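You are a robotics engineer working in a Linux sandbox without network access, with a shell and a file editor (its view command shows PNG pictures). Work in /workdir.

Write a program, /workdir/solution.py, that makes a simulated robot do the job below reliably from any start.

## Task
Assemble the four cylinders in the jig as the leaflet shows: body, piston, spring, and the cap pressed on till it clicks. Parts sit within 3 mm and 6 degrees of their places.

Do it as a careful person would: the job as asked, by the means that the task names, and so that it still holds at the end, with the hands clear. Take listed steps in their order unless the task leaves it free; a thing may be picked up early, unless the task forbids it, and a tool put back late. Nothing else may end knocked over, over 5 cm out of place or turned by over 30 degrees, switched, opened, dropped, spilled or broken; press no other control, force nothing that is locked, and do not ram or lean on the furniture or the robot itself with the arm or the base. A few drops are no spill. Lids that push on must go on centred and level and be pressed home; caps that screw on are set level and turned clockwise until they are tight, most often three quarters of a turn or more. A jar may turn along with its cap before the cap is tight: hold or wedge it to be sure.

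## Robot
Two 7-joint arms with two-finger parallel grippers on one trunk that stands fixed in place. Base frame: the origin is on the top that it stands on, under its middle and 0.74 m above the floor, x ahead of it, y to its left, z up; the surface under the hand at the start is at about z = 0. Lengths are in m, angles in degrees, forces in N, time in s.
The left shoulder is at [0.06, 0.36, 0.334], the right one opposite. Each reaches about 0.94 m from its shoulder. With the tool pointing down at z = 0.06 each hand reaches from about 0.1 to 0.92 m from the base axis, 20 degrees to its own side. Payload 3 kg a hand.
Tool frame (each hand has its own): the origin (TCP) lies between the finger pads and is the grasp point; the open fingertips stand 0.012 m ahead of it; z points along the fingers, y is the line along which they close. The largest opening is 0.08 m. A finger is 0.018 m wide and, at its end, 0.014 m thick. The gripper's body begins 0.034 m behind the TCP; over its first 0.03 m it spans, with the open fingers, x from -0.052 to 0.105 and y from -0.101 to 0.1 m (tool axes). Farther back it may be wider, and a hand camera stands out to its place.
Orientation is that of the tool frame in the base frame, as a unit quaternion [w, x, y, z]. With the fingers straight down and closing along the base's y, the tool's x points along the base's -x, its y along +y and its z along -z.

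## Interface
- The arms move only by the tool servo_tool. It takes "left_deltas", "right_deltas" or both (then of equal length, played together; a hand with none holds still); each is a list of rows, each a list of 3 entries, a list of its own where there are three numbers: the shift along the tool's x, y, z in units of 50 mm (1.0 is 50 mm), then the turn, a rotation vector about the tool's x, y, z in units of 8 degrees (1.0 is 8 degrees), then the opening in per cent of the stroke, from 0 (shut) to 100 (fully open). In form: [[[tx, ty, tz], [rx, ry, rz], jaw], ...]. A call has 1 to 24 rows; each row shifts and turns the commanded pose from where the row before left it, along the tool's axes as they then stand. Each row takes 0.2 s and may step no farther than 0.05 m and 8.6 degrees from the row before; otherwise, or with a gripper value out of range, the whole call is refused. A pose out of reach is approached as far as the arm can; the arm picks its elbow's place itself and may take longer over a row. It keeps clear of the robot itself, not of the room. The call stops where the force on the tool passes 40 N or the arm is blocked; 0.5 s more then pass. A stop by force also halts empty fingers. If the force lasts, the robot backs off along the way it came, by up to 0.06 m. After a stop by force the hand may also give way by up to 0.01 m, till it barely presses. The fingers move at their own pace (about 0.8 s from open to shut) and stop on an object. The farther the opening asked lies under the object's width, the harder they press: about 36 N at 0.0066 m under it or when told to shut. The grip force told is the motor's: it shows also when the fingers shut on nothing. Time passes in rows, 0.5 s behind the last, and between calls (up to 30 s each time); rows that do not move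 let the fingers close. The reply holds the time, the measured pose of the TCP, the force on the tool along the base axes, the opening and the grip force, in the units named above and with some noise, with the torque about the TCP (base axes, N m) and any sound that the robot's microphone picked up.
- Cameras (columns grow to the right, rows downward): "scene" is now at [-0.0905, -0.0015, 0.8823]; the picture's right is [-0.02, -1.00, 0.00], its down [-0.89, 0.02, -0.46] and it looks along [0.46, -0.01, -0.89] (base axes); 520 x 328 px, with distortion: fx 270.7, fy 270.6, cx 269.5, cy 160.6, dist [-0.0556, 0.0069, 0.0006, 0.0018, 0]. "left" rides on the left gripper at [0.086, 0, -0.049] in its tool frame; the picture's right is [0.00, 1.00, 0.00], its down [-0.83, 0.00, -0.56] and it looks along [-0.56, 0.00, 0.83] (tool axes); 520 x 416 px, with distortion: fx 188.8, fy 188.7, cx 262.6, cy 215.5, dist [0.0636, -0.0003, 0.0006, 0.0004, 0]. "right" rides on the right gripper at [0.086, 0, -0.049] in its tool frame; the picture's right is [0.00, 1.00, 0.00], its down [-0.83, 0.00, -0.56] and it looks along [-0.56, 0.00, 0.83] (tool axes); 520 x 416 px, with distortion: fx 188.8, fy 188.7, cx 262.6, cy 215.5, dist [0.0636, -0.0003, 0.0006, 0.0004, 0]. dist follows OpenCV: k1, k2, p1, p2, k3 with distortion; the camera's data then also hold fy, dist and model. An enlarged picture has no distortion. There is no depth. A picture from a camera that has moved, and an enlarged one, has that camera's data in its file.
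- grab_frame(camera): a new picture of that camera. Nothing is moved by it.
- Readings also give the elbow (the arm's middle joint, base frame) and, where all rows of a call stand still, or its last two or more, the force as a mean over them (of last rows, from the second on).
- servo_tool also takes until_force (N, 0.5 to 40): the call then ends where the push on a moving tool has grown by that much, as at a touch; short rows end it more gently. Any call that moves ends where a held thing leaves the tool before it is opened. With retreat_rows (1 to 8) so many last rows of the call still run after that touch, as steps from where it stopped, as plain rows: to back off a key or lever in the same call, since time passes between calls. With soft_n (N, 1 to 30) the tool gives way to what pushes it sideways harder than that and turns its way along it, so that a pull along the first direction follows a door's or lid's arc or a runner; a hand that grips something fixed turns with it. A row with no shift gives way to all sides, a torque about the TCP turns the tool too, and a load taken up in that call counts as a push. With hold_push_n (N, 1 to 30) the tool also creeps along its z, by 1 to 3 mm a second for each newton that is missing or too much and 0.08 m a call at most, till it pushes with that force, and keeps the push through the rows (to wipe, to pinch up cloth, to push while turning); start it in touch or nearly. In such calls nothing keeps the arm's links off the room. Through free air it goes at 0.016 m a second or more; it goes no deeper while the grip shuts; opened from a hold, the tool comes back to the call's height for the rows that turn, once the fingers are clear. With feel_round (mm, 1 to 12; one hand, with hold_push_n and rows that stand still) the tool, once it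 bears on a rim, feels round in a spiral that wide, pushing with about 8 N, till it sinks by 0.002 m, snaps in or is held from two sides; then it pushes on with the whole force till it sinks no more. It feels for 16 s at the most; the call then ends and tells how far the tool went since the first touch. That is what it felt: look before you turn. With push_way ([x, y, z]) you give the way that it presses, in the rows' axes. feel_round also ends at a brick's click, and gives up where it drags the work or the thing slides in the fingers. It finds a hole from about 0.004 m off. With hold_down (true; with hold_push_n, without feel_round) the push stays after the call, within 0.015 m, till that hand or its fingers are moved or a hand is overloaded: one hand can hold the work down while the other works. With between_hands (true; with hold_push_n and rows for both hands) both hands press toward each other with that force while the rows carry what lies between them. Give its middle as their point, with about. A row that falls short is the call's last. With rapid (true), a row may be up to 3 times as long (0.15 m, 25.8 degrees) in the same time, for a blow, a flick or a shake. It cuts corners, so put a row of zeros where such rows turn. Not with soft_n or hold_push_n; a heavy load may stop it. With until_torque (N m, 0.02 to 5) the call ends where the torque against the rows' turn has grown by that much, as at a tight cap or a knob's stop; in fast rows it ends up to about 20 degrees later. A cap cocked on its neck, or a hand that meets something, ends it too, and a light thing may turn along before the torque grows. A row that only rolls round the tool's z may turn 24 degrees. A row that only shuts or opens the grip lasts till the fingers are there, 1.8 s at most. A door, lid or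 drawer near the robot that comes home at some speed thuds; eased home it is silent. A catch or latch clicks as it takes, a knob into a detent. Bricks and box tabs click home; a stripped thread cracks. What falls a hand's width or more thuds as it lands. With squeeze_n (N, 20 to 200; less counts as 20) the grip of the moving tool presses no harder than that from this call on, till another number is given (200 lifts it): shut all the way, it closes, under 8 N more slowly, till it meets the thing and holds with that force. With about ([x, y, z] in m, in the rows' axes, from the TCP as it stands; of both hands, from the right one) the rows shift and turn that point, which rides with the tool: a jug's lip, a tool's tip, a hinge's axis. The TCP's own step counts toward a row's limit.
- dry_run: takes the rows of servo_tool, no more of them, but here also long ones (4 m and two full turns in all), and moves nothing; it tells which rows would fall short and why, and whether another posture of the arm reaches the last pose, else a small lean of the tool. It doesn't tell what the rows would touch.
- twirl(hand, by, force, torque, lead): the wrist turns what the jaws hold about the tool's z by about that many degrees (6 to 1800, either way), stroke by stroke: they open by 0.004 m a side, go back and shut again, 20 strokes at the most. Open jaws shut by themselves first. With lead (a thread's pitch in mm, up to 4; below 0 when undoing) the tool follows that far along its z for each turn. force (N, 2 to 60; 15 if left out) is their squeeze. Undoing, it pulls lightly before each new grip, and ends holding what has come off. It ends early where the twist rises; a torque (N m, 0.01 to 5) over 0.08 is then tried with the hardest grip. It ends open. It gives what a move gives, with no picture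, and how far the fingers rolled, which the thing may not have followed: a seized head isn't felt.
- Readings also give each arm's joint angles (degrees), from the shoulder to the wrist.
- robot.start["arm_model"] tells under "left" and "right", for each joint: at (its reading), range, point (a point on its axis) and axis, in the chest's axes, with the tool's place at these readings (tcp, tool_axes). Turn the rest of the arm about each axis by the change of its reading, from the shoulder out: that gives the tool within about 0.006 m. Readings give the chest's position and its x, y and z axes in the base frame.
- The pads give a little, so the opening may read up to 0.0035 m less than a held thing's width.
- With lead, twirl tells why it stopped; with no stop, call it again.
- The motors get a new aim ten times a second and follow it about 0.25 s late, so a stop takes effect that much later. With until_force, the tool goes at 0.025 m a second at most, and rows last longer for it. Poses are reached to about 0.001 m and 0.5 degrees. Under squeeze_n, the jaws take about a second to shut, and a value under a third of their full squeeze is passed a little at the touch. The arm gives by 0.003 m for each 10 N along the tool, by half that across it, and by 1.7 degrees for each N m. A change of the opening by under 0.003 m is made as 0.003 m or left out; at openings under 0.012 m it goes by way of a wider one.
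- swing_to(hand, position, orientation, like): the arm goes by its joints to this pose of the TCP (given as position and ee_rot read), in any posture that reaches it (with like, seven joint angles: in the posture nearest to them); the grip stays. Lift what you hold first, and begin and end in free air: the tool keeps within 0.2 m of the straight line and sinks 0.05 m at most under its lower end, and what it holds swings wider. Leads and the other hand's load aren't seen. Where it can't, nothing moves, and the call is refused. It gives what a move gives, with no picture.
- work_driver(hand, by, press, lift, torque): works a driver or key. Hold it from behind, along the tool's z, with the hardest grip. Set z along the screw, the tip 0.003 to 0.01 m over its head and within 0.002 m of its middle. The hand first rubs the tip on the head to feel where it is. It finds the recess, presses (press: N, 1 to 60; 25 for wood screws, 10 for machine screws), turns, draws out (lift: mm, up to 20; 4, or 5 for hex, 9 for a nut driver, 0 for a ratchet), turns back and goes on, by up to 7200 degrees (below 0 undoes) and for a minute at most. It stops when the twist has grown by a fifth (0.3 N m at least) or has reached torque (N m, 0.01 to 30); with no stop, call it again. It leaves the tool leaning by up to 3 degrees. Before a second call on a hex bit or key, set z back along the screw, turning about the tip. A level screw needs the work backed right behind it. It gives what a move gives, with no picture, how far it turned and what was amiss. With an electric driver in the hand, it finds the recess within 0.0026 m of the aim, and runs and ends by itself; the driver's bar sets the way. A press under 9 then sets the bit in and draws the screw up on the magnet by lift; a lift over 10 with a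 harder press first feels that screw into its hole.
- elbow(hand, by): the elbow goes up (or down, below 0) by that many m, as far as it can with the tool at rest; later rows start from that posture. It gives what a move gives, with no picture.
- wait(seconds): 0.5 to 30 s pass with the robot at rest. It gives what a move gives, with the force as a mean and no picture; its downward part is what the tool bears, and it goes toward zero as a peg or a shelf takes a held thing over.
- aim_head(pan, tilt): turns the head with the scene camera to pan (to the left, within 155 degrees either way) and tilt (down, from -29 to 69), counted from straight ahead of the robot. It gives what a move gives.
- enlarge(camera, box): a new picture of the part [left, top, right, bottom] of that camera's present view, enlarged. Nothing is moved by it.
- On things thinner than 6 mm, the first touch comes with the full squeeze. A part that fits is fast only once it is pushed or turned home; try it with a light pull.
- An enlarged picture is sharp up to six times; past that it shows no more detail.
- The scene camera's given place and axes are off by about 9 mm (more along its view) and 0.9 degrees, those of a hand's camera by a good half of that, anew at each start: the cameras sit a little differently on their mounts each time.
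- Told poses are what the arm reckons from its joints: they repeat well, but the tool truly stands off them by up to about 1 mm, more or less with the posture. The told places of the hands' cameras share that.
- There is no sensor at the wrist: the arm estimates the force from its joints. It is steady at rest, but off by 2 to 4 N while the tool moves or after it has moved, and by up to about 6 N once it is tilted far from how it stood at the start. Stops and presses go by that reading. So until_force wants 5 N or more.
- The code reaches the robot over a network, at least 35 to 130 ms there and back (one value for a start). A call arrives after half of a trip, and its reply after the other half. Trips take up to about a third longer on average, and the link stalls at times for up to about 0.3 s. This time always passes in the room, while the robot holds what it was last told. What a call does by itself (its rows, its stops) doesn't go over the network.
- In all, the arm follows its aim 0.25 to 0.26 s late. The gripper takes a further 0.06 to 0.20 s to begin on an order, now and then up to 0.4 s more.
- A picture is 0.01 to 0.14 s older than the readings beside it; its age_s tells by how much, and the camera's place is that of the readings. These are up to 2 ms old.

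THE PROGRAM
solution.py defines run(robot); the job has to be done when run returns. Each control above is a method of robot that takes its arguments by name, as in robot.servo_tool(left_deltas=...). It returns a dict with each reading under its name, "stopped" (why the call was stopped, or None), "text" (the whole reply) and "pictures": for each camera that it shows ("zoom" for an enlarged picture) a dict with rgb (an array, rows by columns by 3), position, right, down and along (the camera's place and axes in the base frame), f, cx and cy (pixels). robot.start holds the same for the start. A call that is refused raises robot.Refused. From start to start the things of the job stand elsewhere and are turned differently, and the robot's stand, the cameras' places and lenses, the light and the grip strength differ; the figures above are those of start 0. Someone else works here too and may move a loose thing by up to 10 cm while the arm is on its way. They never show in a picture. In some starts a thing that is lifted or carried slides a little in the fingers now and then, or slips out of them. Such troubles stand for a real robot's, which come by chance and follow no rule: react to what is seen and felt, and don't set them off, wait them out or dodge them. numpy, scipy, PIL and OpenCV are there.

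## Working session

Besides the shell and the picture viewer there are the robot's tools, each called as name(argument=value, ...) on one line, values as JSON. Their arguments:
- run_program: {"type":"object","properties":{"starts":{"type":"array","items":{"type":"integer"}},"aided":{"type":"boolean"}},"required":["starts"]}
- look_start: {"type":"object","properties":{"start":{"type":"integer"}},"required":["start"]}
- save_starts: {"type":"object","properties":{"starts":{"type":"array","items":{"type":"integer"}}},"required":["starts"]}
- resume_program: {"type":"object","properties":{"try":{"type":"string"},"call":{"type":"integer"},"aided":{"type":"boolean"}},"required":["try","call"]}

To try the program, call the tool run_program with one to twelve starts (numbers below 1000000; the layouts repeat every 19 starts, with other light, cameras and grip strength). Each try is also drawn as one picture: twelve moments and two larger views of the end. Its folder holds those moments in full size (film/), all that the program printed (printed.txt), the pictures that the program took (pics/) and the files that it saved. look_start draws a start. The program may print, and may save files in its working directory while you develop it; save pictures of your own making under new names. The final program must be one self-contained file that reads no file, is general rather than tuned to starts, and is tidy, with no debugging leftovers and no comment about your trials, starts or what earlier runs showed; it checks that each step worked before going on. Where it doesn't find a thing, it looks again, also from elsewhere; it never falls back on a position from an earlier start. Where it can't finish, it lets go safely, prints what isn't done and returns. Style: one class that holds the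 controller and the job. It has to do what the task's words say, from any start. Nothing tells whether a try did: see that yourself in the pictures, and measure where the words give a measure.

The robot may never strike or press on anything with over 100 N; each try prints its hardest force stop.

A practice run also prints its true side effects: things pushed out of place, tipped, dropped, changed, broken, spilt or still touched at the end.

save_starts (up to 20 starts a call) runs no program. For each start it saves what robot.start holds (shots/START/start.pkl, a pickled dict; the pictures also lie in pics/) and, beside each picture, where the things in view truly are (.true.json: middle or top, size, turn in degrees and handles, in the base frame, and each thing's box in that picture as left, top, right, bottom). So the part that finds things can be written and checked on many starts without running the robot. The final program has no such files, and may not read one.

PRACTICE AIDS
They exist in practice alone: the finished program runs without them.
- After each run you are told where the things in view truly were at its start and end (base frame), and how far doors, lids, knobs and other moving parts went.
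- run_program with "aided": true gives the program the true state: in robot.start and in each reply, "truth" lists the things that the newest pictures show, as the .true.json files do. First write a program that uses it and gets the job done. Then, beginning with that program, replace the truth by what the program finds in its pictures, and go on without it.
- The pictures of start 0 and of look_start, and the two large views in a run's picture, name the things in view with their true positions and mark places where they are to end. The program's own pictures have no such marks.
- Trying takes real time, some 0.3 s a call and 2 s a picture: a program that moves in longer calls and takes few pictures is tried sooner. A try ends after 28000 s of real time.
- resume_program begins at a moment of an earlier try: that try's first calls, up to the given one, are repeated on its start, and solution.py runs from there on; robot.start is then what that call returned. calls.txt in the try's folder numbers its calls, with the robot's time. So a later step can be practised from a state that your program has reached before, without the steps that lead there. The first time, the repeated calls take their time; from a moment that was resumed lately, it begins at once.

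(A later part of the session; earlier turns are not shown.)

```bash
cd /workdir && cat src/16_find.py src/17_grasp.py src/20_motion.py
```

```text
def colour_at(views, points, things=()):
    """The name of the colour that the views show at these points."""
    colours = [np.zeros((1, 3))]
    for view in views:
        pixels = project(view, points)
        shown = in_picture(view, pixels) & ~is_hidden(things, points, view.place)
        colours.append(sample(view.smooth, pixels[None])[0][shown] / np.median(view.rgb @ GREY))
    red, green, blue = colour = np.median(np.vstack(colours), 0)
    if red > 1.5 * max(green, blue):
        return "red"
    if blue > 1.8 * red:
        return "blue"
    return "black" if colour @ GREY < 0.78 else "silver"


def colour_of(views, thing):
    """The colour of a part's face, or of its side if it lies."""
    corners = shape_of(thing.section)[0]
    radius, height = thing.face if stands(thing) else corners[np.argmax(corners[:, 0])] + [0, 0.002]
    return colour_at(views, thing.place + height * thing.axis + radius * spokes(thing.axis, UP, 48), [thing])


def ring_map(grey, step):
    """How much each cell is the middle of a bright, glittering ring of wire: a standing spring from above."""
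    def blurred(image, by):
        return cv2.GaussianBlur(image, (0, 0), by / step)

    glitter = np.log(blurred(abs(blurred(grey, 0.00025) - blurred(grey, 0.0007)), 0.0004) + 0.01) / 2
    cues, scores = blurred(np.dstack([grey, glitter]), 0.0005), 0
    for way in spokes(UP, heading(0), 16)[:, :2]:
        inside, wire, outside = (np.roll(cues, np.rint(way * radius / step).astype(int), (0, 1))
                                 for radius in (0.0032, 0.0062, 0.0092))
        scores = scores + np.tanh(np.maximum(np.minimum(wire - inside, 2 * (wire - outside)) / 0.3, -0.3))
    return scores.mean(2) / 16


def coil_map(grey, step, axis):
    """How much each cell is the middle of a short run of coils: a spring that lies along this axis."""
    grey = grey - cv2.GaussianBlur(grey, (0, 0), 0.00125 / step)
    phase = np.tensordot(axis[:2], np.indices(grey.shape), 1) * step * 2 * np.pi / COIL_PITCH
    wave = np.hypot(*(cv2.GaussianBlur(np.float32(grey * part(phase)), (0, 0), 0.0015 / step) for part in (np.cos, np.sin)))
    wave /= wave + 0.02
    around = level_grid((-0.016, -0.016), (0.016 + step / 2,) * 2, 0, step)
    along, across = abs(around @ axis), abs(around @ np.cross(UP, axis))
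    inside, beside = np.uint8((along < 0.0045) & (across < 0.003)), np.float32((along < 0.005) & (abs(across - 0.013) < 0.002))
    return cv2.erode(wave, inside) - cv2.filter2D(wave, -1, beside / beside.sum())


def fit_coils(view, spring):
    """How evenly a lying spring is striped, and the spring turned square to its stripes."""
    around = level_grid((-0.007,) * 2, (0.0071,) * 2, 0, 0.00025)
    grey = np.log(sample(view.rgb, project(view, middle_of(spring) + UP * 0.005 + around)).min(2) + 15)
    ripple, weights = grey - ndimage.gaussian_filter(grey, 5), np.maximum(1 - np.sum((around / 0.007) ** 2, 2) ** 2, 0)
    ways = spokes(UP, heading(0), 180)[:90]
    waves = abs(np.tensordot(weights * ripple, np.exp(2j * np.pi * around @ ways.T / COIL_PITCH), 2))
    evenness = waves.max() / np.sqrt(weights.sum() * np.sum(weights * ripple ** 2) / 2 + 1e-9)
    return float(evenness), moved([spring], 0, UP * np.radians(azimuth(ways[np.argmax(waves)]) - COIL_SLANT - azimuth(spring.axis)))[0]


def spring_maps(view, springs, reach, step):
    """Like match_map, for springs, whose wire shows no clean outline."""
    shifts = level_grid((-reach - 0.016,) * 2, (reach + 0.016,) * 2, 0, step)
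    pixels = project(view, middle_of(springs[0]) + UP * 0.0035 + shifts)
    grey = np.log(sample(view.rgb, pixels).min(2) + 15)
    maps = np.array([ring_map(grey, step) if stands(spring) else coil_map(grey, step, spring.axis) for spring in springs])
    inner = slice(int(0.016 / step), -int(0.016 / step))
    return shifts[inner, inner], (maps * in_picture(view, pixels, 16))[:, inner, inner]


def sightings(view, things, reach, step):
    """Where a view seems to show a part in one of these poses, shifted by up to reach: (score, part), best first."""
    is_spring = things[0].name == "spring"
    shifts, maps = spring_maps(view, things, reach, step / 2) if is_spring else match_map(view, things, reach, step)
    best, seen = maps.max(0), []
    for row, column in np.argwhere((best == ndimage.maximum_filter(best, 25 if is_spring else 15)) & (best > 0.3)):
        near = np.s_[max(row - 8, 0):row + 9, max(column - 8, 0):column + 9]
        weights = np.maximum(best[near] - 0.8 * best[row, column], 0)
        shift = np.tensordot(weights, shifts[near], 2) / weights.sum()
        score, thing = float(best[row, column]), moved([things[np.argmax(maps[:, row, column])]], shift)[0]
        if is_spring and not stands(thing):
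            evenness, thing = fit_coils(view, thing)
            score = np.sqrt(score * evenness)
        seen.append((score, thing))
    return sorted(seen, key=lambda sighting: -sighting[0])


def poses_of(name, spot, tilt):
    """A part over a spot at one tilt, turned every way that looks different."""
    yaws = range(0, 180 if name == "spring" else 360, 15) if tilt % 180 else [0]
    return [resting(name, spot, tilt, yaw) for yaw in yaws]


def free_ways(thing):
    """The shifts, and for a part that lies the turn, that are open to it."""
    return np.vstack([np.eye(6)[:3]] + [np.r_[0, 0, 0, UP / 0.02]] * int(abs(thing.axis[2]) < 0.7))


def gap(first, second):
    return np.linalg.norm((middle_of(first) - middle_of(second))[:2])


def with_things(heights, things):
    heights = heights.copy()
    for points in map(skin_of, things):
        np.maximum.at(heights, map_cells(points), points[:, 2])
    return with_slopes(heights)


def find_parts(tiles, name, tilt, is_open):
    """The parts of one kind, at one tilt, that overlapping views from above show: (score, part), best first."""
    floors = (0.003, CHUTE_FLOOR) if "body" in name else (0.003,)
    seen = [(score, thing, tile) for tile in tiles for floor in floors
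            for score, thing in sightings(tile, poses_of(name, tile.spot + UP * floor, tilt), tile.reach, 0.001) if is_open(thing)]
    seen.sort(key=lambda sighting: -sighting[0])
    found = []
    for _ in range(25):
        if not seen:
            break
        score, thing, first = seen[0]
        seen = [other for other in seen if gap(other[1], thing) > 0.012]
        if name != "spring":
            views = [tile for tile in tiles if in_picture(tile, project(tile, thing.place), 20)]
            views = sorted(views, key=lambda tile: np.linalg.norm(tile.place - thing.place))[:4] or [first]
            thing, = refine(views, [thing], free_ways(thing), (0.001, 0.0005))
            score = scorer(views, [thing], 0.0005)().mean() * (colour_of(views, thing) == thing.colour)
        if score > SEARCH_SCORE and lowest(thing) > -0.004 and all(gap(thing, other) > 0.012 for _, other in found):
            found.append((score, thing))
    return sorted(found, key=lambda sighting: -sighting[0])


def fit_spring(view, spring, reach):
    """A spring where a close view shows it, standing or lying, or None."""
    floor = np.append(middle_of(spring)[:2], lowest(spring))
    seen = [sighting for tilt in (0, 90) for sighting in sightings(view, poses_of("spring", floor, tilt), reach, 0.0005)]
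    score, spring = max(seen, key=lambda sighting: sighting[0], default=(0, None))
    return [spring] if score > CLOSE_SCORE else None


def fit_rigid(view, things, reach):
    """Things that stand on each other where a close view shows them, or None."""
    first = things[0]
    guesses = [first] if stands(first) else [moved([first], 0, UP * turn)[0] for turn in np.radians(np.arange(-30, 31, 6))]
    for _, seen in sightings(view, guesses, reach, 0.0005)[:1]:
        things = refine([view], [seen] + moved(things, seen.place - first.place)[1:], np.delete(free_ways(first), 2, 0))
        if scorer([view], things, 0.0004)()[0] > 0.4:
            return things
    return None


def fit_held(view, thing, tcp, across):
    """A held part where a view shows it, or None. It slides down easily; any other shift has to show plainly."""
    def score(things):
        return scorer([view], things, 0.0004)()[0]

    ahead, pitch = np.cross(across, UP), across / 0.02
    ways = np.array([[*across, 0, 0, 0], [*UP, 0, 0, 0], [*ahead, 0, 0, 0], [*np.cross(pitch, middle_of(thing) - tcp), *pitch]])
    if thing.name == "spring":
        best = refine([view], [thing], ways[:1])
    else:
        best = max((refine([view], moved([thing], -UP * slide), ways[:2]) for slide in (0, 0.003, 0.006)), key=score)
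        free = max((refine([view], moved([thing], shift), ways) for shift in 0.004 * np.array([0 * UP, -UP, ahead, -ahead])), key=score)
        best = free if score(free) > score(best) + 0.08 else best
    return best[0] if score(best) > 0.35 else None


def presence(view, thing, below):
    """How well a view shows a part where it belongs, in or on those below it; of a spring the top coil counts."""
    view.screens = below
    shown = make_thing("coil", thing.place + UP * 0.0133) if thing.name == "spring" else thing
    shown, = refine([view], [shown], np.eye(6)[:2], (0.001, 0.0004))
    return scorer([view], [shown], 0.0004)()[0] * (thing.name != "cap" or colour_of([view], shown) == thing.colour)


def tip_depth(tilt):
    """How far the fingers' lowest corners lie under the TCP."""
    return 0.012 * np.cos(np.radians(tilt)) + 0.009 * abs(np.sin(np.radians(tilt)))


def righting_tilt(held):
    """The tool's tilt, within what the hand can do near the bench, that holds a part most nearly upright."""
    return float(np.clip(np.degrees(np.arctan2(held.axis[0], -held.axis[2])), *TILT_RANGE))


def lean_left(held):
    """The angle by which a held part still leans at that tilt."""
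    return np.degrees(np.arccos(np.clip((tool_axes(0, righting_tilt(held)) @ held.axis)[2], -1, 1)))


def as_held(thing, place, axes):
    """A part in the frame of a tool that shuts on it here; a spring is counted whichever end up suits best."""
    held = in_tool(thing, place, axes)
    ends = [held, make_thing(held.name, held.place + held.axis * held.height, -held.axis)]
    return min(ends[:1 + (thing.name == "spring")], key=lean_left)


def lowest_tcp(tilt):
    """How near to the bench the TCP may come at a tilt."""
    return max(tip_depth(tilt) + 0.0015, 0.02 * (tilt > 42))


def setting_height(held):
    """The TCP's height at which a held part, as upright as it can be held, touches the bench."""
    return -lowest(carried(held, np.zeros(3), tool_axes(0, righting_tilt(held))))


def grasps(thing):
    """Tool poses that take a part: (cost, place, axes, part as held). One that can't right it may still move it into the open."""
    grip = thing.place + thing.axis * thing.grip
    tips = max(grip[2] - 0.006, lowest(thing) + 0.0015)
    nudges = [(0, 0), (0, 0.004), (-0.003, 0), (0.003, 0)] + [(-0.007, 0), (0.007, 0)] * (not stands(thing))
    for turn, tilt, (shift, lift) in itertools.product(range(0, 360, 15), (0, -10, -20, 15, 30, 42), nudges):
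        yaw = azimuth(thing.axis) + turn
        place, axes = np.append(grip[:2], tips + tip_depth(tilt) + lift) + heading(yaw) * shift, tool_axes(yaw, tilt)
        askew, off_middle = abs(axes[:, 1] @ thing.axis), abs((grip - place) @ axes[:, 0])
        if (askew < 0.3 or askew > 0.99 and thing.name == "spring") and off_middle < 0.0088:
            held = as_held(thing, place, axes)
            fall = max(lowest_tcp(righting_tilt(held)) - setting_height(held), 0)
            cost = abs(tilt) / 30 + min(max(lean_left(held) - 22, 0) / 4, 8) + 3 * askew * (askew < 0.3) + 600 * fall
            yield cost + 250 * abs(shift) + (250 if stands(thing) else 600) * lift, place, axes, held


class Assembler:
    """Holds the controller for both arms and the job."""

    def __init__(self, robot):
        self.robot = robot
        self.state = robot.start
        self.jaw = {hand: 100.0 for hand in HANDS}
        self.mount = {camera: np.zeros(6) for camera in HANDS + ("scene",)}
        self.jig = {}
        self.held = dict.fromkeys(HANDS)
        self.bumps = {hand: [] for hand in HANDS}
        self.hand_skin = np.vstack([box_skin(low, high, 0.008) for low, high in HAND_BOXES])
        self.bench = self.heights = np.full(MAP_SHAPE, 0.18, np.float32)
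        self.parts, self.doubted, self.failed_grasps = [], [], []
        self.last_seen, self.search_stands = None, list(SEARCH_STANDS)
        self.seats, self.wanted, self.stacks = [], [], []
        self.clicked, self.pressed = set(), set()
        self.seat_cost = functools.cache(self.seat_cost)
        self.lens = {camera: make_view(robot.start["pictures"][camera]) for camera in self.mount}
        self.arm = {}
        for hand in HANDS:
            model, chest = robot.start["arm_model"][hand], np.array(robot.start["chest position"])
            self.arm[hand] = SimpleNamespace(
                at=np.radians(model["at"]), range=np.radians(model["range"]), axes=unit(np.array(model["axis"])),
                points=np.array(model["point"]) + chest, tcp=np.array(model["tcp"]) + chest,
                tool=Rotation.from_matrix(np.array(model["tool_axes"]).T).as_matrix())

    # ---------------------------------------------------------------- kinematics

    def pose(self, hand):
        w, x, y, z = self.state[f"{hand}_ee_rot"]
        return np.array(self.state[f"{hand}_position"], float), Rotation.from_quat([x, y, z, w]).as_matrix()

    def joints(self, hand):
        return np.radians(self.state[f"{hand}_joint angles"])

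    def shoulder(self, hand):
        return self.arm[hand].points[0]

    def outward(self, hand, point):
        """The level vector from a hand's shoulder to a point."""
        return (np.asarray(point) - self.shoulder(hand)) * [1, 1, 0]

    def chain(self, hand, joints):
        """The tool's place and axes, and each joint's point and axis, at these joint angles."""
        arm = self.arm[hand]
        turn, shift, points, axes = np.eye(3), np.zeros(3), [], []
        for point, axis, angle in zip(arm.points, arm.axes, joints - arm.at):
            points.append(turn @ point + shift)
            axes.append(turn @ axis)
            step = turned(axes[-1] * angle)
            turn, shift = step @ turn, step @ (shift - points[-1]) + points[-1]
        return turn @ arm.tcp + shift, turn @ arm.tool, np.array(points), np.array(axes)

    def overrun(self, hand, joints, room):
        low, high = self.arm[hand].range.T
        return joints - np.clip(joints, low + room, high - room)

    def solve(self, hand, place, axes, joints):
        """The joint angles nearest to the given ones for a tool pose, or None."""
        for _ in range(20):
            tcp, tool, points, spins = self.chain(hand, joints)
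            error = np.r_[place - tcp, 0.3 * tool @ turn_between(tool, axes)]
            if np.linalg.norm(error) < 5e-4:
                return joints
            slope = np.vstack([np.cross(spins, tcp - points).T, 0.3 * spins.T])
            joints = joints + np.linalg.solve(slope.T @ slope + 2e-5 * np.eye(7), slope.T @ error)
        return None

    def strain(self, hand, joints):
        """How awkward postures are: near joint ends, with the elbow swung out or the wrist flipped."""
        over = self.overrun(hand, joints, JOINT_ROOM) / JOINT_ROOM
        strain = 4 * np.sum(over ** 2, -1) + 1.5 * joints[..., 2] ** 2 + 0.1 * joints[..., 4] ** 2
        return np.where(self.overrun(hand, joints, JOINT_LEAST_ROOM).any(-1), np.inf, strain)

    def postures(self, hand, place, axes):
        """The easiest posture of each kind for a tool pose, as (strain, joints), from a scan of the last joint."""
        tcp, _, points, spins = self.chain(hand, np.zeros(7))
        upper, fore, wrist_to_tcp = points[3] - points[0], points[4] - points[3], tcp - points[4]
        signs = np.round(spins.sum(1))
        q7 = np.tile(np.arange(*self.arm[hand].range[6], 0.03), 2) * signs[6]
        sixth = Rotation.from_matrix(axes) * Rotation.from_euler("z", -q7[:, None])
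        back = sixth.inv().apply(points[0] - place + sixth.apply(wrist_to_tcp))
        bend = (np.sum(back ** 2, 1) - upper @ upper - fore @ fore) / (2 * np.linalg.norm(upper) * np.linalg.norm(fore))
        q4 = np.arctan2(upper[0], upper[2]) - np.arctan2(fore[0], fore[2]) + np.arccos(np.clip(bend, -1, 1))
        fourth_back = -Rotation.from_euler("y", -q4[:, None]).apply(upper) - fore
        sine = -back[:, 1] / fourth_back[:, 0]
        q5 = np.arcsin(np.clip(sine, -1, 1))
        q5 = np.where(np.arange(len(q5)) < len(q5) // 2, q5, wrapped(np.pi - q5))
        q6 = wrapped(np.arctan2(fourth_back[:, 0] * np.cos(q5), fourth_back[:, 2]) - np.arctan2(back[:, 0], back[:, 2]))
        third = (sixth * Rotation.from_euler("YZY", -np.c_[q6, q5, q4])).as_matrix()
        q3 = np.arctan(-third[:, 2, 1] / (third[:, 2, 0] + 1e-12))
        second = third @ Rotation.from_euler("z", -q3[:, None]).as_matrix()
        q1, q2 = np.arctan2(-second[:, 0, 1], second[:, 1, 1]), np.arctan2(-second[:, 2, 0], second[:, 2, 2])
        joints = np.c_[q1, q2, q3, q4, q5, q6, q7] * signs
        strain = np.where((abs(bend) < 0.97) & (abs(sine) < 1), self.strain(hand, joints), np.inf)
        kinds = np.digitize(joints[:, 4], np.radians([-70, 70]))
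        best = [np.argmin(np.where(kinds == kind, strain, np.inf)) for kind in np.unique(kinds[np.isfinite(strain)])]
        return [(float(strain[k]), joints[k]) for k in sorted(best, key=lambda k: strain[k])]

    def follow(self, hand, joints, poses, room=0.7 * JOINT_LEAST_ROOM):
        """The postures along straight tool moves through these poses, or None where a joint runs out."""
        start, path = self.chain(hand, joints)[:2], [joints]
        allowed = abs(self.overrun(hand, joints, room))
        for end in poses:
            for place, axes in between(start, end, 0.04, 15):
                joints = self.solve(hand, place, axes, joints)
                if joints is None or (abs(self.overrun(hand, joints, room)) > allowed).any():
                    return None
                path.append(joints)
            start = end
        return path

    def easiest(self, options, like=None):
        """Poses, given as (cost, hand, place, axes), each with a posture, in the order of cost and strain together."""
        order = itertools.count()
        queue = sorted((cost, next(order), hand, place, axes, None) for cost, hand, place, axes in options)
        while queue:
            cost, _, hand, place, axes, joints = heapq.heappop(queue)
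            if joints is not None:
                yield hand, place, axes, joints
                continue
            for strain, joints in self.postures(hand, place, axes):
                change = abs(joints - (self.joints(hand) if like is None else like))
                total = cost + strain + 0.1 * change.max() + 0.3 * change[4]
                heapq.heappush(queue, (total, next(order), hand, place, axes, joints))

    # ---------------------------------------------------------------- motion

    def trail(self, hand, poses, step):
        """The tool's pose and all the steps from there through these poses."""
        trail = [self.pose(hand)]
        for end in poses:
            trail += between(trail[-1], end, step, 8)
        return trail

    def rows(self, hand, poses, step):
        return [[((place - last) @ last_axes / 0.05).tolist(), (np.degrees(turn_between(last_axes, axes)) / 8).tolist(), self.jaw[hand]]
                for (last, last_axes), (place, axes) in itertools.pairwise(self.trail(hand, poses, step))]

    def take_reply(self, hand, reply):
        """Keeps a move's readings, with any click or loss that it tells of; tells whether the move ran to its end."""
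        self.state = reply
        if re.search("heard.*(snap|click)", reply["text"]):
            self.clicked |= {k for k, seat in enumerate(self.seats) if len(self.stacks[k]) >= 3
                             and np.linalg.norm((seat.place - self.pose(hand)[0])[:2]) < 0.02}
        if "left the tool" in str(reply["stopped"]):
            self.last_seen = self.pose(hand)[0]
        return not reply["stopped"] and "out of reach" not in reply["text"]

    def servo(self, hand, rows, **options):
        """Plays rows; tells whether they all ran."""
        return all(self.take_reply(hand, self.robot.servo_tool(**{f"{hand}_deltas": rows[first:first + 24]}, **options))
                   for first in range(0, len(rows), 24))

    def glide(self, hand, place, axes=None, step=0.03, **options):
        axes = self.pose(hand)[1] if axes is None else axes
        return self.servo(hand, self.rows(hand, [(np.asarray(place, float), axes)], step), **options)

    def swing(self, hand, place, axes, joints):
        x, y, z, w = Rotation.from_matrix(axes).as_quat()
        try:
            reply = self.robot.swing_to(hand=hand, position=[float(v) for v in place],
                                        orientation=[w, x, y, z], like=np.degrees(joints).tolist())
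        except self.robot.Refused:
            self.state = dict(self.state, stopped=None)
            return False
        return self.take_reply(hand, reply)

    def stay(self, hand, **options):
        return self.servo(hand, [[[0, 0, 0], [0, 0, 0], self.jaw[hand]]] * 3, **options)

    def set_jaw(self, hand, opening, **options):
        self.jaw[hand] = float(np.clip(opening / STROKE, 0, 1) * 100)
        self.stay(hand, **options)
```

```bash
cd /workdir && cat src/30_travel.py src/40_calib.py src/50_search.py; cat dev/trace.py dev/log.py; cat kinsim.py; cat tr.sh
```

```text
    # ---------------------------------------------------------------- travel

    def tool_room(self, place, axes, skin):
        """How far points of the tool stay over the things on the bench and off the arms' feet."""
        points = place + skin @ axes.T
        room = np.min(points[:, 2] - self.heights[map_cells(points)])
        low = points[points[:, 2] < 0.45, :2]
        for hand in HANDS:
            room = min(room, 2 * (np.linalg.norm(low - self.shoulder(hand)[:2], axis=1).min(initial=1) - FOOT_RADIUS))
        return room

    def arm_room(self, hand, joints):
        """How far the elbow, forearm and wrist stay off the bench, the walls and the other arm's foot."""
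        points, spins = self.chain(hand, joints)[2:]
        elbow, wrist = points[3], points[4]
        middles = np.array([elbow - 0.04 * spins[3], elbow + 0.04 * spins[3], (elbow + wrist) / 2,
                            wrist - 0.04 * spins[5], wrist + 0.04 * spins[5], points[6]])
        skin = (middles[:, None] + 0.07 * unit(box_skin(-np.ones(3), np.ones(3), 1.0))).reshape(-1, 3)
        foot = self.shoulder(HANDS[1 - HANDS.index(hand)])[:2]
        return min(np.min(skin[:, 2] - self.heights[map_cells(skin)]),
                   np.linalg.norm(skin[:, :2] - foot, axis=1).min() - FOOT_RADIUS)

    def is_clear(self, hand, path, margin):
        load = [skin_of(self.held[hand])[::7]] if self.held[hand] else []
        skin = np.vstack([self.hand_skin, finger_skin(self.state[f"{hand}_opening"])] + load)
        return all(self.tool_room(*self.chain(hand, joints)[:2], skin) > margin and self.arm_room(hand, joints) > 0
                   and all(abs(joints - bump).max() > 0.15 for bump in self.bumps[hand]) for joints in path)

    def gate(self, place, height, radius):
        """A place raised to a height and pushed out to a distance from the nearest arm's foot."""
        outward = min((self.outward(hand, place) for hand in HANDS), key=np.linalg.norm)
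        return place + UP * max(height - place[2], 0) + unit(outward) * max(radius - np.linalg.norm(outward), 0)

    def lane(self, hand, joints, height, radius, strict=True):
        """Poses that lead from a posture up and out to its gate, and the posture there; None if there is no way."""
        place, axes = self.chain(hand, joints)[:2]
        for radius, knee in itertools.product(np.unique(np.maximum(radius, (0, 0.28, 0.32, 0.37, 0.42))), (0.045, 0.02, 0.0)):
            poses = [(self.gate(place, min(height, place[2] + knee), 0), axes), (self.gate(place, height, radius), axes)]
            path = self.follow(hand, joints, poses, 0.7 * JOINT_LEAST_ROOM * strict)
            if path and (not strict or self.is_clear(hand, path[1:], 0.0) and self.strain(hand, path[-1]) < 4):
                return poses, path[-1]
        return None

    def route(self, hand, now, joints):
        """A clear way between two postures: poses to leave by, the posture to swing to (or None), poses to end by."""
        goal = self.chain(hand, joints)[:2]

        def suits(poses, margin):
            path = self.follow(hand, now, poses)
            fits = path and self.strain(hand, path[-1]) < self.strain(hand, joints) + 0.5
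            return fits and abs(path[-1] - joints).max() < 0.6 and self.is_clear(hand, path[1:-1], margin)

        if abs(now - joints).max() < 1.0 and suits([goal], 0.008):
            return [goal], None, []
        for height, radius in ((0.11, 0), (0.15, 0), (0.15, 0.26), (0.22, 0.26), (0.3, 0.32), (0.36, 0.37)):
            out = self.lane(hand, now, height, radius) or self.lane(hand, now, height, radius, strict=False)
            back = self.lane(hand, joints, height, radius)
            if out is None or back is None:
                continue
            sweep = np.linspace(out[1], back[1], 2 + int(abs(back[1] - out[1]).max() / 0.12))
            if not self.is_clear(hand, sweep[1:-1], 0.015):
                continue
            across, ending = [self.chain(hand, step)[:2] for step in sweep[1:-1]], back[0][::-1] + [goal]
            if abs(back[1] - out[1]).max() < 1.8 and suits(out[0] + across + ending, 0.0):
                return out[0] + across + ending, None, []
            if height > 0.12:
                return out[0], back[1], ending
        return None

    def travel(self, hand, place, axes, joints):
        """Takes the tool to a pose in that posture, over whatever stands between."""
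        bumps = len(self.bumps[hand])
        for _ in range(3):
            route = self.route(hand, self.joints(hand), joints)
            if route is not None:
                leaving, posture, ending = route
                (ending or leaving)[-1] = (place, axes)
                if self.run_through(hand, leaving) and posture is not None and self.swing_through(hand, *ending[0], posture):
                    self.run_through(hand, ending)
            elif self.is_parked(hand) or not self.route(hand, PARKED, joints):
                return False
            else:
                self.withdraw(hand)
            if np.linalg.norm(self.pose(hand)[0] - place) < 0.004 and abs(self.joints(hand) - joints).max() < 0.8:
                return True
            if len(self.bumps[hand]) > bumps:
                break
        return False

    def has_bumped(self, hand):
        """Whether the last move met something; that posture is shunned from then on."""
        bumped = re.search("blocked|passed its limit", str(self.state["stopped"]))
        if bumped:
            self.bumps[hand].append(self.joints(hand))
        return bool(bumped)

    def run_through(self, hand, poses):
        """Follows poses; an arm that meets something goes a little way back as it came."""
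        trail = self.trail(hand, poses, 0.04)
        if self.servo(hand, self.rows(hand, poses, 0.04)):
            return True
        if self.has_bumped(hand):
            place, axes = self.pose(hand)
            nearest = np.argmin([np.linalg.norm(np.r_[place - step[0], 0.3 * turn_between(axes, step[1])]) for step in trail])
            self.servo(hand, self.rows(hand, trail[max(nearest - 3, 0):max(nearest, 1)][::-1], 0.03))
        return False

    def swing_through(self, hand, place, axes, joints):
        """Swings to a posture; an arm that meets something swings back."""
        start = (*self.pose(hand), self.joints(hand))
        if self.swing(hand, place, axes, joints):
            return True
        if self.has_bumped(hand):
            self.swing(hand, *start)
        return False

    def withdraw(self, hand):
        """Gets out of a tight spot: up, out over everything, and from there to the parked posture."""
        place, axes = self.pose(hand)
        self.run_through(hand, [(place + UP * 0.04, axes), (self.gate(place + UP * 0.04, 0.36, 0.38), axes)])
        if self.pose(hand)[0][2] > 0.2:
            self.swing_through(hand, *self.chain(hand, PARKED)[:2], PARKED)

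    def go_to_best(self, options, margin=0.01, like=None):
        """Goes to the easiest of some poses that is clear."""
        clear = (choice for choice in self.easiest(options, like) if self.is_clear(choice[0], [choice[3]], margin))
        return any(self.travel(*choice) for choice in itertools.islice(clear, 5))

    def is_parked(self, hand):
        return abs(self.joints(hand) - PARKED).max() < 0.3

    def park(self, hand):
        """Raises an arm over its own foot, out of the other's way and the head camera's."""
        if not self.is_parked(hand) and not self.travel(hand, *self.chain(hand, PARKED)[:2], PARKED):
            raise RuntimeError(f"the {hand} arm could not be raised out of the way")

    def take_turn(self, hand):
        self.park(HANDS[1 - HANDS.index(hand)])

    # ---------------------------------------------------------------- cameras

    def frame(self, camera):
        self.lens[camera] = make_view(self.robot.grab_frame(camera=camera)["pictures"][camera], self.mount[camera])
        return self.lens[camera]

    def lens_at(self, hand, place, axes):
        """The model of a hand's camera with the tool at this pose."""
        lens = SimpleNamespace(**vars(self.lens[hand]))
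        lens.told_place, lens.told_axes = place + axes @ CAMERA_ON_TOOL, axes @ CAMERA_AXES
        return remount(lens, self.mount[hand])

    def enlarge(self, hand, points):
        """An enlarged picture of these points from where the hand is."""
        box = box_around(self.lens_at(hand, *self.pose(hand)), points)
        reply = self.robot.enlarge(camera=hand, box=[int(round(v)) for v in box])
        return make_view(reply["pictures"]["zoom"], self.mount[hand])

    def look_down(self, hand, point, height, yaw, like=None):
        """Brings a hand's camera over a point, or as nearly so as the arm and the things around allow."""
        outward = azimuth(self.outward(hand, point))
        slants = [np.zeros(3), 0.8 * heading(outward)]
        slants += [slant * heading(outward + way) for slant in (0.2, 0.45) for way in range(0, 360, 90)]
        options = []
        for turn, tilt, slant, more in itertools.product((0, -45, 45, -100, 100, 180), (8, 22, 36), slants, (0, 0.05, 0.11)):
            axes, eye = tool_axes(yaw + turn, tilt), point + (UP + slant) * (height + more)
            place, sight = eye - axes @ CAMERA_ON_TOOL, np.linspace(point + UP * 0.04, eye, 30)
            column, row = project(self.lens_at(hand, place, axes), point) / self.lens[hand].rgb.shape[1::-1]
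            hidden = np.mean(sight[:, 2] < self.bench[map_cells(sight)] - 0.015)
            if 0.17 < row < 0.6:
                cost = abs(turn) / 60 + tilt / 60 + 5 * np.linalg.norm(slant) + 8 * more + abs(column - 0.5) + 12 * hidden
                options.append((cost, hand, place, axes))
        return self.go_to_best(options, 0.015, like)

    def find_jig(self):
        """The jig's rough pose by the head camera; the head turns if the jig isn't in view."""
        for pan in (None, 0, -25, 25):
            if pan is not None:
                self.state = self.robot.aim_head(pan=pan, tilt=60)
            score, jig = match_strip(self.frame("scene"), (0.1, -0.5), (0.6, 0.5), np.radians(np.arange(-30, 31, 3)), 0.003)
            if score > 0.12:
                return jig
        raise RuntimeError("the jig was not found")

    def calibrate(self, hand, rough):
        """Finds a hand camera's true mount, and the jig as that arm reckons, from views of the label strip."""
        side = 1 if hand == "right" else -1
        views = []
        for roll, tilt, distance, shift in CALIBRATION_STANDS:
            aim = on_jig(rough, [shift[0], side * shift[1], 0])
            outward = self.outward(hand, aim)
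            lean = turned(np.cross(UP, unit(outward)) * np.clip((0.36 - np.linalg.norm(outward)) * 4, 0, 0.6))
            axes = lean @ tool_axes(azimuth(outward) + side * roll, tilt)
            if self.go_to_best([(more * 20, hand, aim - (distance + more) * axes[:, 2], axes) for more in (0, 0.03)]):
                views.append(self.frame(hand))
        self.mount[hand], self.jig[hand] = fit_mount(views, rough)
        return views

    # ---------------------------------------------------------------- finding the parts

    def update_map(self, more=()):
        self.heights = with_things(self.bench, [*self.parts, *sum(self.stacks, []), *more])

    def scan(self, hand, spots, height=0.35):
        """Enlarged views of squares of the bench, each with the whole picture from the same stand."""
        self.take_turn(hand)
        self.set_jaw(hand, STROKE)
        tiles = []
        for spot in spots:
            if self.look_down(hand, spot, height, 0):
                whole, reach = self.frame(hand), 0.34 * height
                tiles.append(self.enlarge(hand, spot + box_skin((-reach, -reach, 0), np.array([reach, reach, 0.01]), 1)))
                tiles[-1].spot, tiles[-1].reach, tiles[-1].whole = spot, reach, whole
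        return tiles

    def scan_half(self, hand, shift=0.0, height=0.35):
        """Scans that side of the station on which an arm stands."""
        side = 1 if hand == "left" else -1
        spots = [on_jig(self.jig[hand], [ahead + shift, side * (aside + shift), -STRIP_HEIGHT])
                 for k, aside in enumerate((0.06, 0.19, 0.32, 0.44)) for ahead in (-0.07, 0.08, 0.23)[::(-1) ** k]]
        return self.scan(hand, spots, height)

    def survey(self):
        """Finds the jig, calibrates both hand cameras on it, maps the bench and lists the parts."""
        for hand in HANDS:
            self.park(hand)
        rough = self.find_jig()
        self.heights = fenced(guessed_heights(rough), rough)
        self.bench = np.zeros(MAP_SHAPE, np.float32)
        tiles, hues, labels = [], [], []
        for hand in HANDS:
            self.take_turn(hand)
            labels += self.calibrate(hand, rough)
            half = self.scan_half(hand)
            hues += [bench_hue([tile.whole for tile in half], self.jig[hand])] * len(half)
            tiles += half
        jig = np.mean([self.jig[hand] for hand in HANDS], 0)
        self.bench = fenced(survey_heights([tile.whole for tile in tiles], hues), jig)
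        for label in label_middles():
            colour = colour_at(labels, on_jig(jig, [label]))
            piston = "silver piston" if colour == "black" else "black piston"
            self.wanted.append([f"{colour} body", piston, "spring", "cap"])
            self.seats.append(make_thing("seat", on_jig(jig, label + [SEAT_BEHIND_STRIP, 0, 0])))
            self.stacks.append([])
        for name in PARTS:
            self.note_parts(tiles, name)

    def missing(self, name):
        """How many parts of a kind are neither in the jig nor known on the bench."""
        return sum(self.wanted, []).count(name) - sum(thing.name == name for thing in self.parts + sum(self.stacks, []))

    def is_open(self, thing):
        """Whether a part could be here, with what is known to stand about and what close looks have not borne out."""
        low = ndimage.minimum(self.bench[map_cells(middle_of(thing) + 0.015 * spokes(UP, heading(0), 8))]) < 0.06
        others = self.parts + sum(self.stacks, [])
        doubts = sum(other.name == thing.name and gap(thing, other) < 0.008 for other in self.doubted)
        return low and doubts < 3 and all(gap(thing, other) > 0.4 * (thing.width + other.width) + 0.004 for other in others)

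    def note_parts(self, tiles, name):
        """Adds the missing parts of a kind that these views show, standing ones first."""
        for tilt in (0,) + PARTS[name][5]:
            if self.missing(name) > 0:
                for _, thing in find_parts(tiles, name, tilt, self.is_open)[:self.missing(name)]:
                    if name == "spring":
                        thing.place += UP * (self.floor_at(middle_of(thing)) - lowest(thing))
                    self.parts.append(thing)
        self.update_map()

    def floor_at(self, point):
        """The height of the bench, or of the tray, under a point."""
        return min(self.bench[map_cells(point + 0.006 * spokes(UP, heading(0), 8))].min(), TRAY_FLOOR)

    def search_near(self, hand, name, point):
        """Looks for a missing part around a point, in widening rounds."""
        for offsets in ([(-0.05, 0), (0.05, 0)], [(0.06, 0.1), (-0.06, 0.1), (-0.06, -0.1), (0.06, -0.1)]):
            if self.missing(name) > 0:
                self.note_parts(self.scan(hand, [np.append(point[:2] + offset, 0) for offset in offsets]), name)

    def search_all(self):
        """Looks for missing parts all over the station, from other stands than before."""
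        shift, height = self.search_stands.pop(0)
        for hand in HANDS:
            if any(self.missing(name) > 0 for name in PARTS):
                tiles = self.scan_half(hand, shift, height)
                for name in PARTS:
                    self.note_parts(tiles, name)

    def measure(self, hand, things, reach, yaw, like=None):
        """Things as they stand now, from a close view straight down; None if they aren't seen within reach."""
        first = things[0]
        if not self.look_down(hand, middle_of(first), 0.16, yaw, like):
            return None
        view = self.enlarge(hand, middle_of(first) + (0.025 + reach) * box_skin(-np.ones(3), np.ones(3), 2) * [1, 1, 0.3])
        return fit_spring(view, first, reach) if first.name == "spring" else fit_rigid(view, things, reach)


NAMES={'black cylinder body':'black body','red cylinder body':'red body','silver cylinder body':'silver body','small silver piston':'silver piston','large black piston':'black piston','return spring':'spring','blue end cap':'cap'}
def short(x):
    if isinstance(x, SimpleNamespace) and hasattr(x, 'section'):
        return f"<{x.name} {np.round(x.place*1e3,1).tolist()} ax{np.round(x.axis,2).tolist()}>"
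    if isinstance(x, np.ndarray) and x.shape == (3, 3):
        return f"R(yaw {azimuth(np.cross(x[:,1],UP)):.0f} tilt {np.degrees(np.arcsin(x[2,0])):.0f})"
    if isinstance(x, np.ndarray) and x.shape == (7,): return 'q' + str(np.round(np.degrees(x)).astype(int).tolist())
    if isinstance(x, np.ndarray) and x.shape == (3,): return str(np.round(x * 1e3, 1).tolist())
    if isinstance(x, (list, tuple)): return '[' + (', '.join(map(short, x)) if len(x) < 6 else f'{len(x)} items') + ']'
    if isinstance(x, float): return f'{x:.4f}'
    return str(x)[:30]


def run(robot):
    R = Logged(robot); a = Assembler(R); depth = [0]
    def plain(x):
        if isinstance(x, SimpleNamespace): return x if hasattr(x, 'section') else None
        if isinstance(x, (list, tuple)): return [plain(y) for y in x] if len(x) < 20 else None
        return x if isinstance(x, (str, float, int, bool, np.ndarray, np.bool_)) else None
    def vs_truth(th):
        c = [t for t in R.truth if NAMES.get(t['name']) == th.name]
        if not c: return ''
        t = min(c, key=lambda t: np.linalg.norm(t['centre'] - middle_of(th)))
        return f" | off truth {np.round((middle_of(th) - t['centre']) * 1e3, 1).tolist()} tilt {t['tilt']}"
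    def wrap(name, quiet=False):
        f = getattr(a, name)
        def g(*args, **kw):
            tag, n0 = R.tag, R.n; R.tag = name; depth[0] += 1; t0 = time.process_time()
            given = copy.deepcopy(plain(list(args))); text = short(list(args)) if name not in ('plan_grasp', 'calibrate') else ''
            before = copy.deepcopy(a.held)
            try: out = f(*args, **kw)
            finally: depth[0] -= 1; R.tag = tag
            more = ''
            if name == 'measure' and out: more = vs_truth(out[0])
            if name in ('line_up', 'grip', 'pick'):
                h = out if name == 'pick' else args[0] if name == 'line_up' else args[1]
                more = f" held {short(a.held[h])} holds {a.holds(h)}" + (vs_truth(carried(a.held[h], *a.pose(h))) if a.held[h] and name == 'line_up' else '')
                if name == 'line_up': text = ''; more += f" was {short(before[h])} shift {short(out - a.seats[args[1]].place)}"
            if name == 'lower': text = ''; more = f" F={a.state[args[0] + '_ft_force']}"
            if name in ('add_part', 'press'): more = f" stacks {[len(s) for s in a.stacks]} clicked {sorted(a.clicked)}"
            if name in ('search_near', 'search_all'): more = ' ' + ' '.join(short(t) for t in a.parts if name == 'search_all' or t.name == args[1])
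            if name == 'calibrate': R.note(hand=args[0], mount=a.mount[args[0]], jig=a.jig[args[0]])
            if name == 'survey':
                R.note(bench=a.bench.astype(np.float16), parts=a.parts); print('wanted', [w[0] for w in a.wanted], 'missing', {n: a.missing(n) for n in PARTS if a.missing(n)})
            R.note(call=name, n0=n0, args=given, out=plain(out), held=before, stacks=copy.deepcopy(a.stacks), seats=copy.deepcopy(a.seats), parts=copy.deepcopy(a.parts))
            if not quiet or not out:
                print('  ' * depth[0] + f"#{n0}-{R.n} t={R.last['time']:.0f} cpu{time.process_time() - t0:.1f} {name}{text} -> {short(out) if name != 'calibrate' else len(out)}{more}", flush=True)
            if name in EVENTS and (name != 'measure' or not out) or name == 'insert' and not out:
                events.append(f"{name}@{n0}")
            return out
        setattr(a, name, g)
    events = []; EVENTS = 'search_near search_all measure put_down withdraw'.split()
    for name in 'survey calibrate search_near search_all measure plan_grasp lower pick grip line_up put_down insert leave_on press add_part withdraw'.split(): wrap(name)
    for name in 'travel look_down come_over scan'.split(): wrap(name, True)
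    out = open('trace.txt', 'w'); real = sys.stdout; sys.stdout = out
    try:
        a.work()
    except Exception:
        traceback.print_exc(file=out); traceback.print_exc(file=real)
    finally:
        sys.stdout = real; out.close()
    print(*[l for l in open('trace.txt') if l.startswith(('Not done', 'Stopped', 'While'))], end='')
    print('stacks', [len(s) for s in a.stacks], 'pressed', sorted(a.pressed), 'calls', R.n, 'pics', R.pics, 'time', R.last['time'], 'bumps', sum(map(len, a.bumps.values())), *events)


import copy, pickle, sys, time, traceback
np.set_printoptions(precision=4, suppress=True, linewidth=200)


class Logged:
    def __init__(self, robot):
        self._r = robot; self.start = robot.start; self.Refused = robot.Refused
        self.tag = ''; self.last = robot.start; self.n = 0; self.truth = []; self.out = open('log.pkl', 'wb'); self.verbose = False
        self.t0 = time.time(); self.pics = 0

    def note(self, **kw):
        pickle.dump(dict(note=True, n=self.n, **kw), self.out); self.out.flush()

    def __getattr__(self, name):
        def call(**kw):
            self.n += 1
            try:
                r = getattr(self._r, name)(**kw)
            except self.Refused as e:
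                print(f'  #{self.n} {name} REFUSED {e}'); raise
            if name == 'dry_run':
                return r
            if r.get('truth') is not None and r.get('pictures'):
                self.truth = r['truth']
            if 'left_position' in r:
                self.last = r
                pickle.dump(dict(reply=True, n=self.n, what=name, state={a: b for a, b in r.items() if a not in ('pictures', 'arm_model', 'truth')}), self.out)
                extra = [l for l in r['text'].split('\n') if not l.startswith(('left', 'right', 'chest', 'head', 'time', 'truth', 'stops so far', 'hardest press'))]
                h = kw.get('hand') or ('left' if 'left_deltas' in kw else 'right')
                if r['stopped'] or extra or self.verbose:
                    print(f'  #{self.n} {name} t={r["time"]} {h} p={r[h+"_position"]} F={r[h+"_ft_force"]} op={r[h+"_opening"]}/{r[h+"_grip_force"]} q={np.round(r[h+"_joint angles"])} stop={str(r["stopped"])[:70]} {[e[:200] for e in extra if not e.startswith("stopped in row")]}')
            for k, p in (r.get('pictures') or {}).items():
                self.pics += 1
                p = dict(p); p['rgb'] = cv2.imencode('.png', np.asarray(p['rgb']))[1]
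                pickle.dump(dict(n=self.n, tag=self.tag, cam=kw.get('camera'), box=kw.get('box'), pic=p, truth=r.get('truth'),
                                 state={a: b for a, b in self.last.items() if a not in ('pictures', 'text', 'arm_model', 'truth')}), self.out)
                self.out.flush()
            return r
        return call
# offline planning test: kinematics only, vision stubbed with the truth
from rl import *
import core, copy
LAY=pickle.load(open('cache/layouts.pkl','rb'))
class Kin(Fake):
    def bind(s,a):
        s.a=a; s.q={h:PARKED.copy() for h in HANDS}; s.op={h:0.08 for h in HANDS}; s.n=0; s.bad=[]; s.minroom=1; s.swings=0; s.maxq4=0; s.snap=False
    def reply(s,text=''):
        r={'stopped':None,'text':text}
        for h in HANDS:
            p,R=s.a.chain(h,s.q[h])[:2]; x,y,z,w=Rotation.from_matrix(R).as_quat()
            r.update({h+'_position':p,h+'_ee_rot':[w,x,y,z],h+'_joint angles':np.degrees(s.q[h]),h+'_opening':s.op[h],h+'_ft_force':[0,0,25 if s.snap else 0]})
        return r
    def servo_tool(s,**kw):
        s.n+=1; h='left' if 'left_deltas' in kw else 'right'; p,R=s.a.chain(h,s.q[h])[:2]; text=''
        for sh,tu,jaw in kw[h+'_deltas']:
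            assert np.linalg.norm(sh)<=1.0001 and np.linalg.norm(tu)*8<=8.6
            p=p+R@np.array(sh)*0.05; R=R@turned(np.radians(np.array(tu)*8))
            q=s.a.solve(h,p,R,s.q[h])
            if q is None or s.a.overrun(h,q,0).any(): s.bad.append('reach'); return s.reply('out of reach')
            s.q[h]=q; s.maxq4=max(s.maxq4,np.degrees(q[3]))
            s.op[h]=jaw*0.0008 if jaw else (s.a.held[h].width-0.001 if s.a.held[h] else 0)
        s.snap=abs(s.op[h]-PRESS_OPENING)<1e-4 and p[2]<0.06
        return s.reply('heard: snap' if s.snap else '')
    def swing_to(s,hand,position,orientation,like):
        s.n+=1; s.swings+=1; w,x,y,z=orientation
        s.q[hand]=s.a.solve(hand,np.array(position),Rotation.from_quat([x,y,z,w]).as_matrix(),np.radians(like)); return s.reply()
class Blind(Assembler):
    def measure(self,hand,things,reach,yaw,like=None):
        ok=self.look_down(hand,middle_of(things[0]),0.16,yaw,like)
        if not ok: self.ev.append('nolook:'+short(things[0])); return None
        lens=self.lens_at(hand,*self.pose(hand)); d=lens.place-middle_of(things[0]); sl=np.linalg.norm(d[:2])/d[2]
        if sl>0.1: self.ev.append(f'slant{sl:.1f}:{things[0].name}')
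        self.saved=things[0]; return things
    def line_up(self,hand,seat): return self.seats[seat].place
    def enlarge(self,*a): return None
    def search_near(self,hand,name,point): self.ev.append('search:'+name); self.parts.append(self.picked)
    def pick(self,thing,seat): self.picked=thing; return super().pick(thing,seat)
    def put_down(self,hand):
        n=self.held[hand].name; super().put_down(hand); self.ev.append('down:'+n+short(self.parts[-1].place)+('' if stands(self.parts[-1]) else 'LYING'))
    def withdraw(self,hand): self.ev.append('withdraw'); super().withdraw(hand)
    def lower(self,hand,place,axes,stretch):
        self.log.append((hand[0],round(np.degrees(np.arcsin(axes[2,0]))),round(float(self.strain(hand,self.joints(hand))),1))); return super().lower(hand,place,axes,stretch)
core.is_seen_in_place=lambda *a:True
def test(s,shift=(0,0)):
    J,bench,T=LAY[s]; R=Kin(s); a=Blind(R); R.bind(a); a.state=R.reply(); a.ev=[]; a.log=[]; d=np.r_[shift,0]
    jig=J['left']+np.r_[d,0]; a.jig={h:jig for h in HANDS}
    b=np.where(bench>1,0,bench); a.bench=fenced(np.roll(b,np.rint(np.array(shift)/MAP_CELL).astype(int),(0,1)),jig)
    a.parts=[resting(NAMES[t['name']],d+np.array(t['centre'][:2]+[t['foot_top_z'][0] if t['tilt']<45 else t['centre'][2]-0.007]),t['tilt']*(t['tilt']>45),t['yaw']+90) for t in T]
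    for th in a.parts:
        if th.name=='spring': th.place+=UP*(a.floor_at(middle_of(th))-lowest(th))
    for label,colour in zip(label_middles(),('black','red','silver','black')):
        a.wanted.append([colour+' body','silver piston' if colour=='black' else 'black piston','spring','cap']); a.stacks.append([]); a.seats.append(make_thing('seat',on_jig(jig,label+[SEAT_BEHIND_STRIP,0,0])))
    a.update_map(); t0=time.time()
    try: a.assemble()
    except RuntimeError as e: a.ev.append('STOP '+str(e))
    a.finish()
    print(s,shift,[len(x) for x in a.stacks],len(a.pressed),'calls',R.n,'swings',R.swings,'q4 %.0f'%R.maxq4,'maxstrain',max(l[2] for l in a.log),'tilts',sorted(l[1] for l in a.log if l[1]),R.bad,*a.ev,'%.0fs'%(time.time()-t0),flush=True)
    return a
if __name__=='__main__':
    shift=tuple(map(float,sys.argv[1].split(',')))
    for s in map(int,sys.argv[2:]): test(s,shift)
#!/bin/bash
# tr.sh run start from to
grep -v " plan\| lower\|leave_on\|servo_tool.*changed by" /workdir/runs/$(printf %03d $1)_start$2/trace.txt | awk -v a=$3 -v b=$4 '{match($0,/#[0-9]+/); n=substr($0,RSTART+1,RLENGTH-1)+0; if(n>=a&&n<=b)print}' | grep -v " pick\|line_up" | sed 's/cpu[0-9.]* //; s/ax\[0.0, 0.0, 1.0\]/UP/g; s/, q\[[^]]*\]//' | cut -c1-${5:-230}
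```

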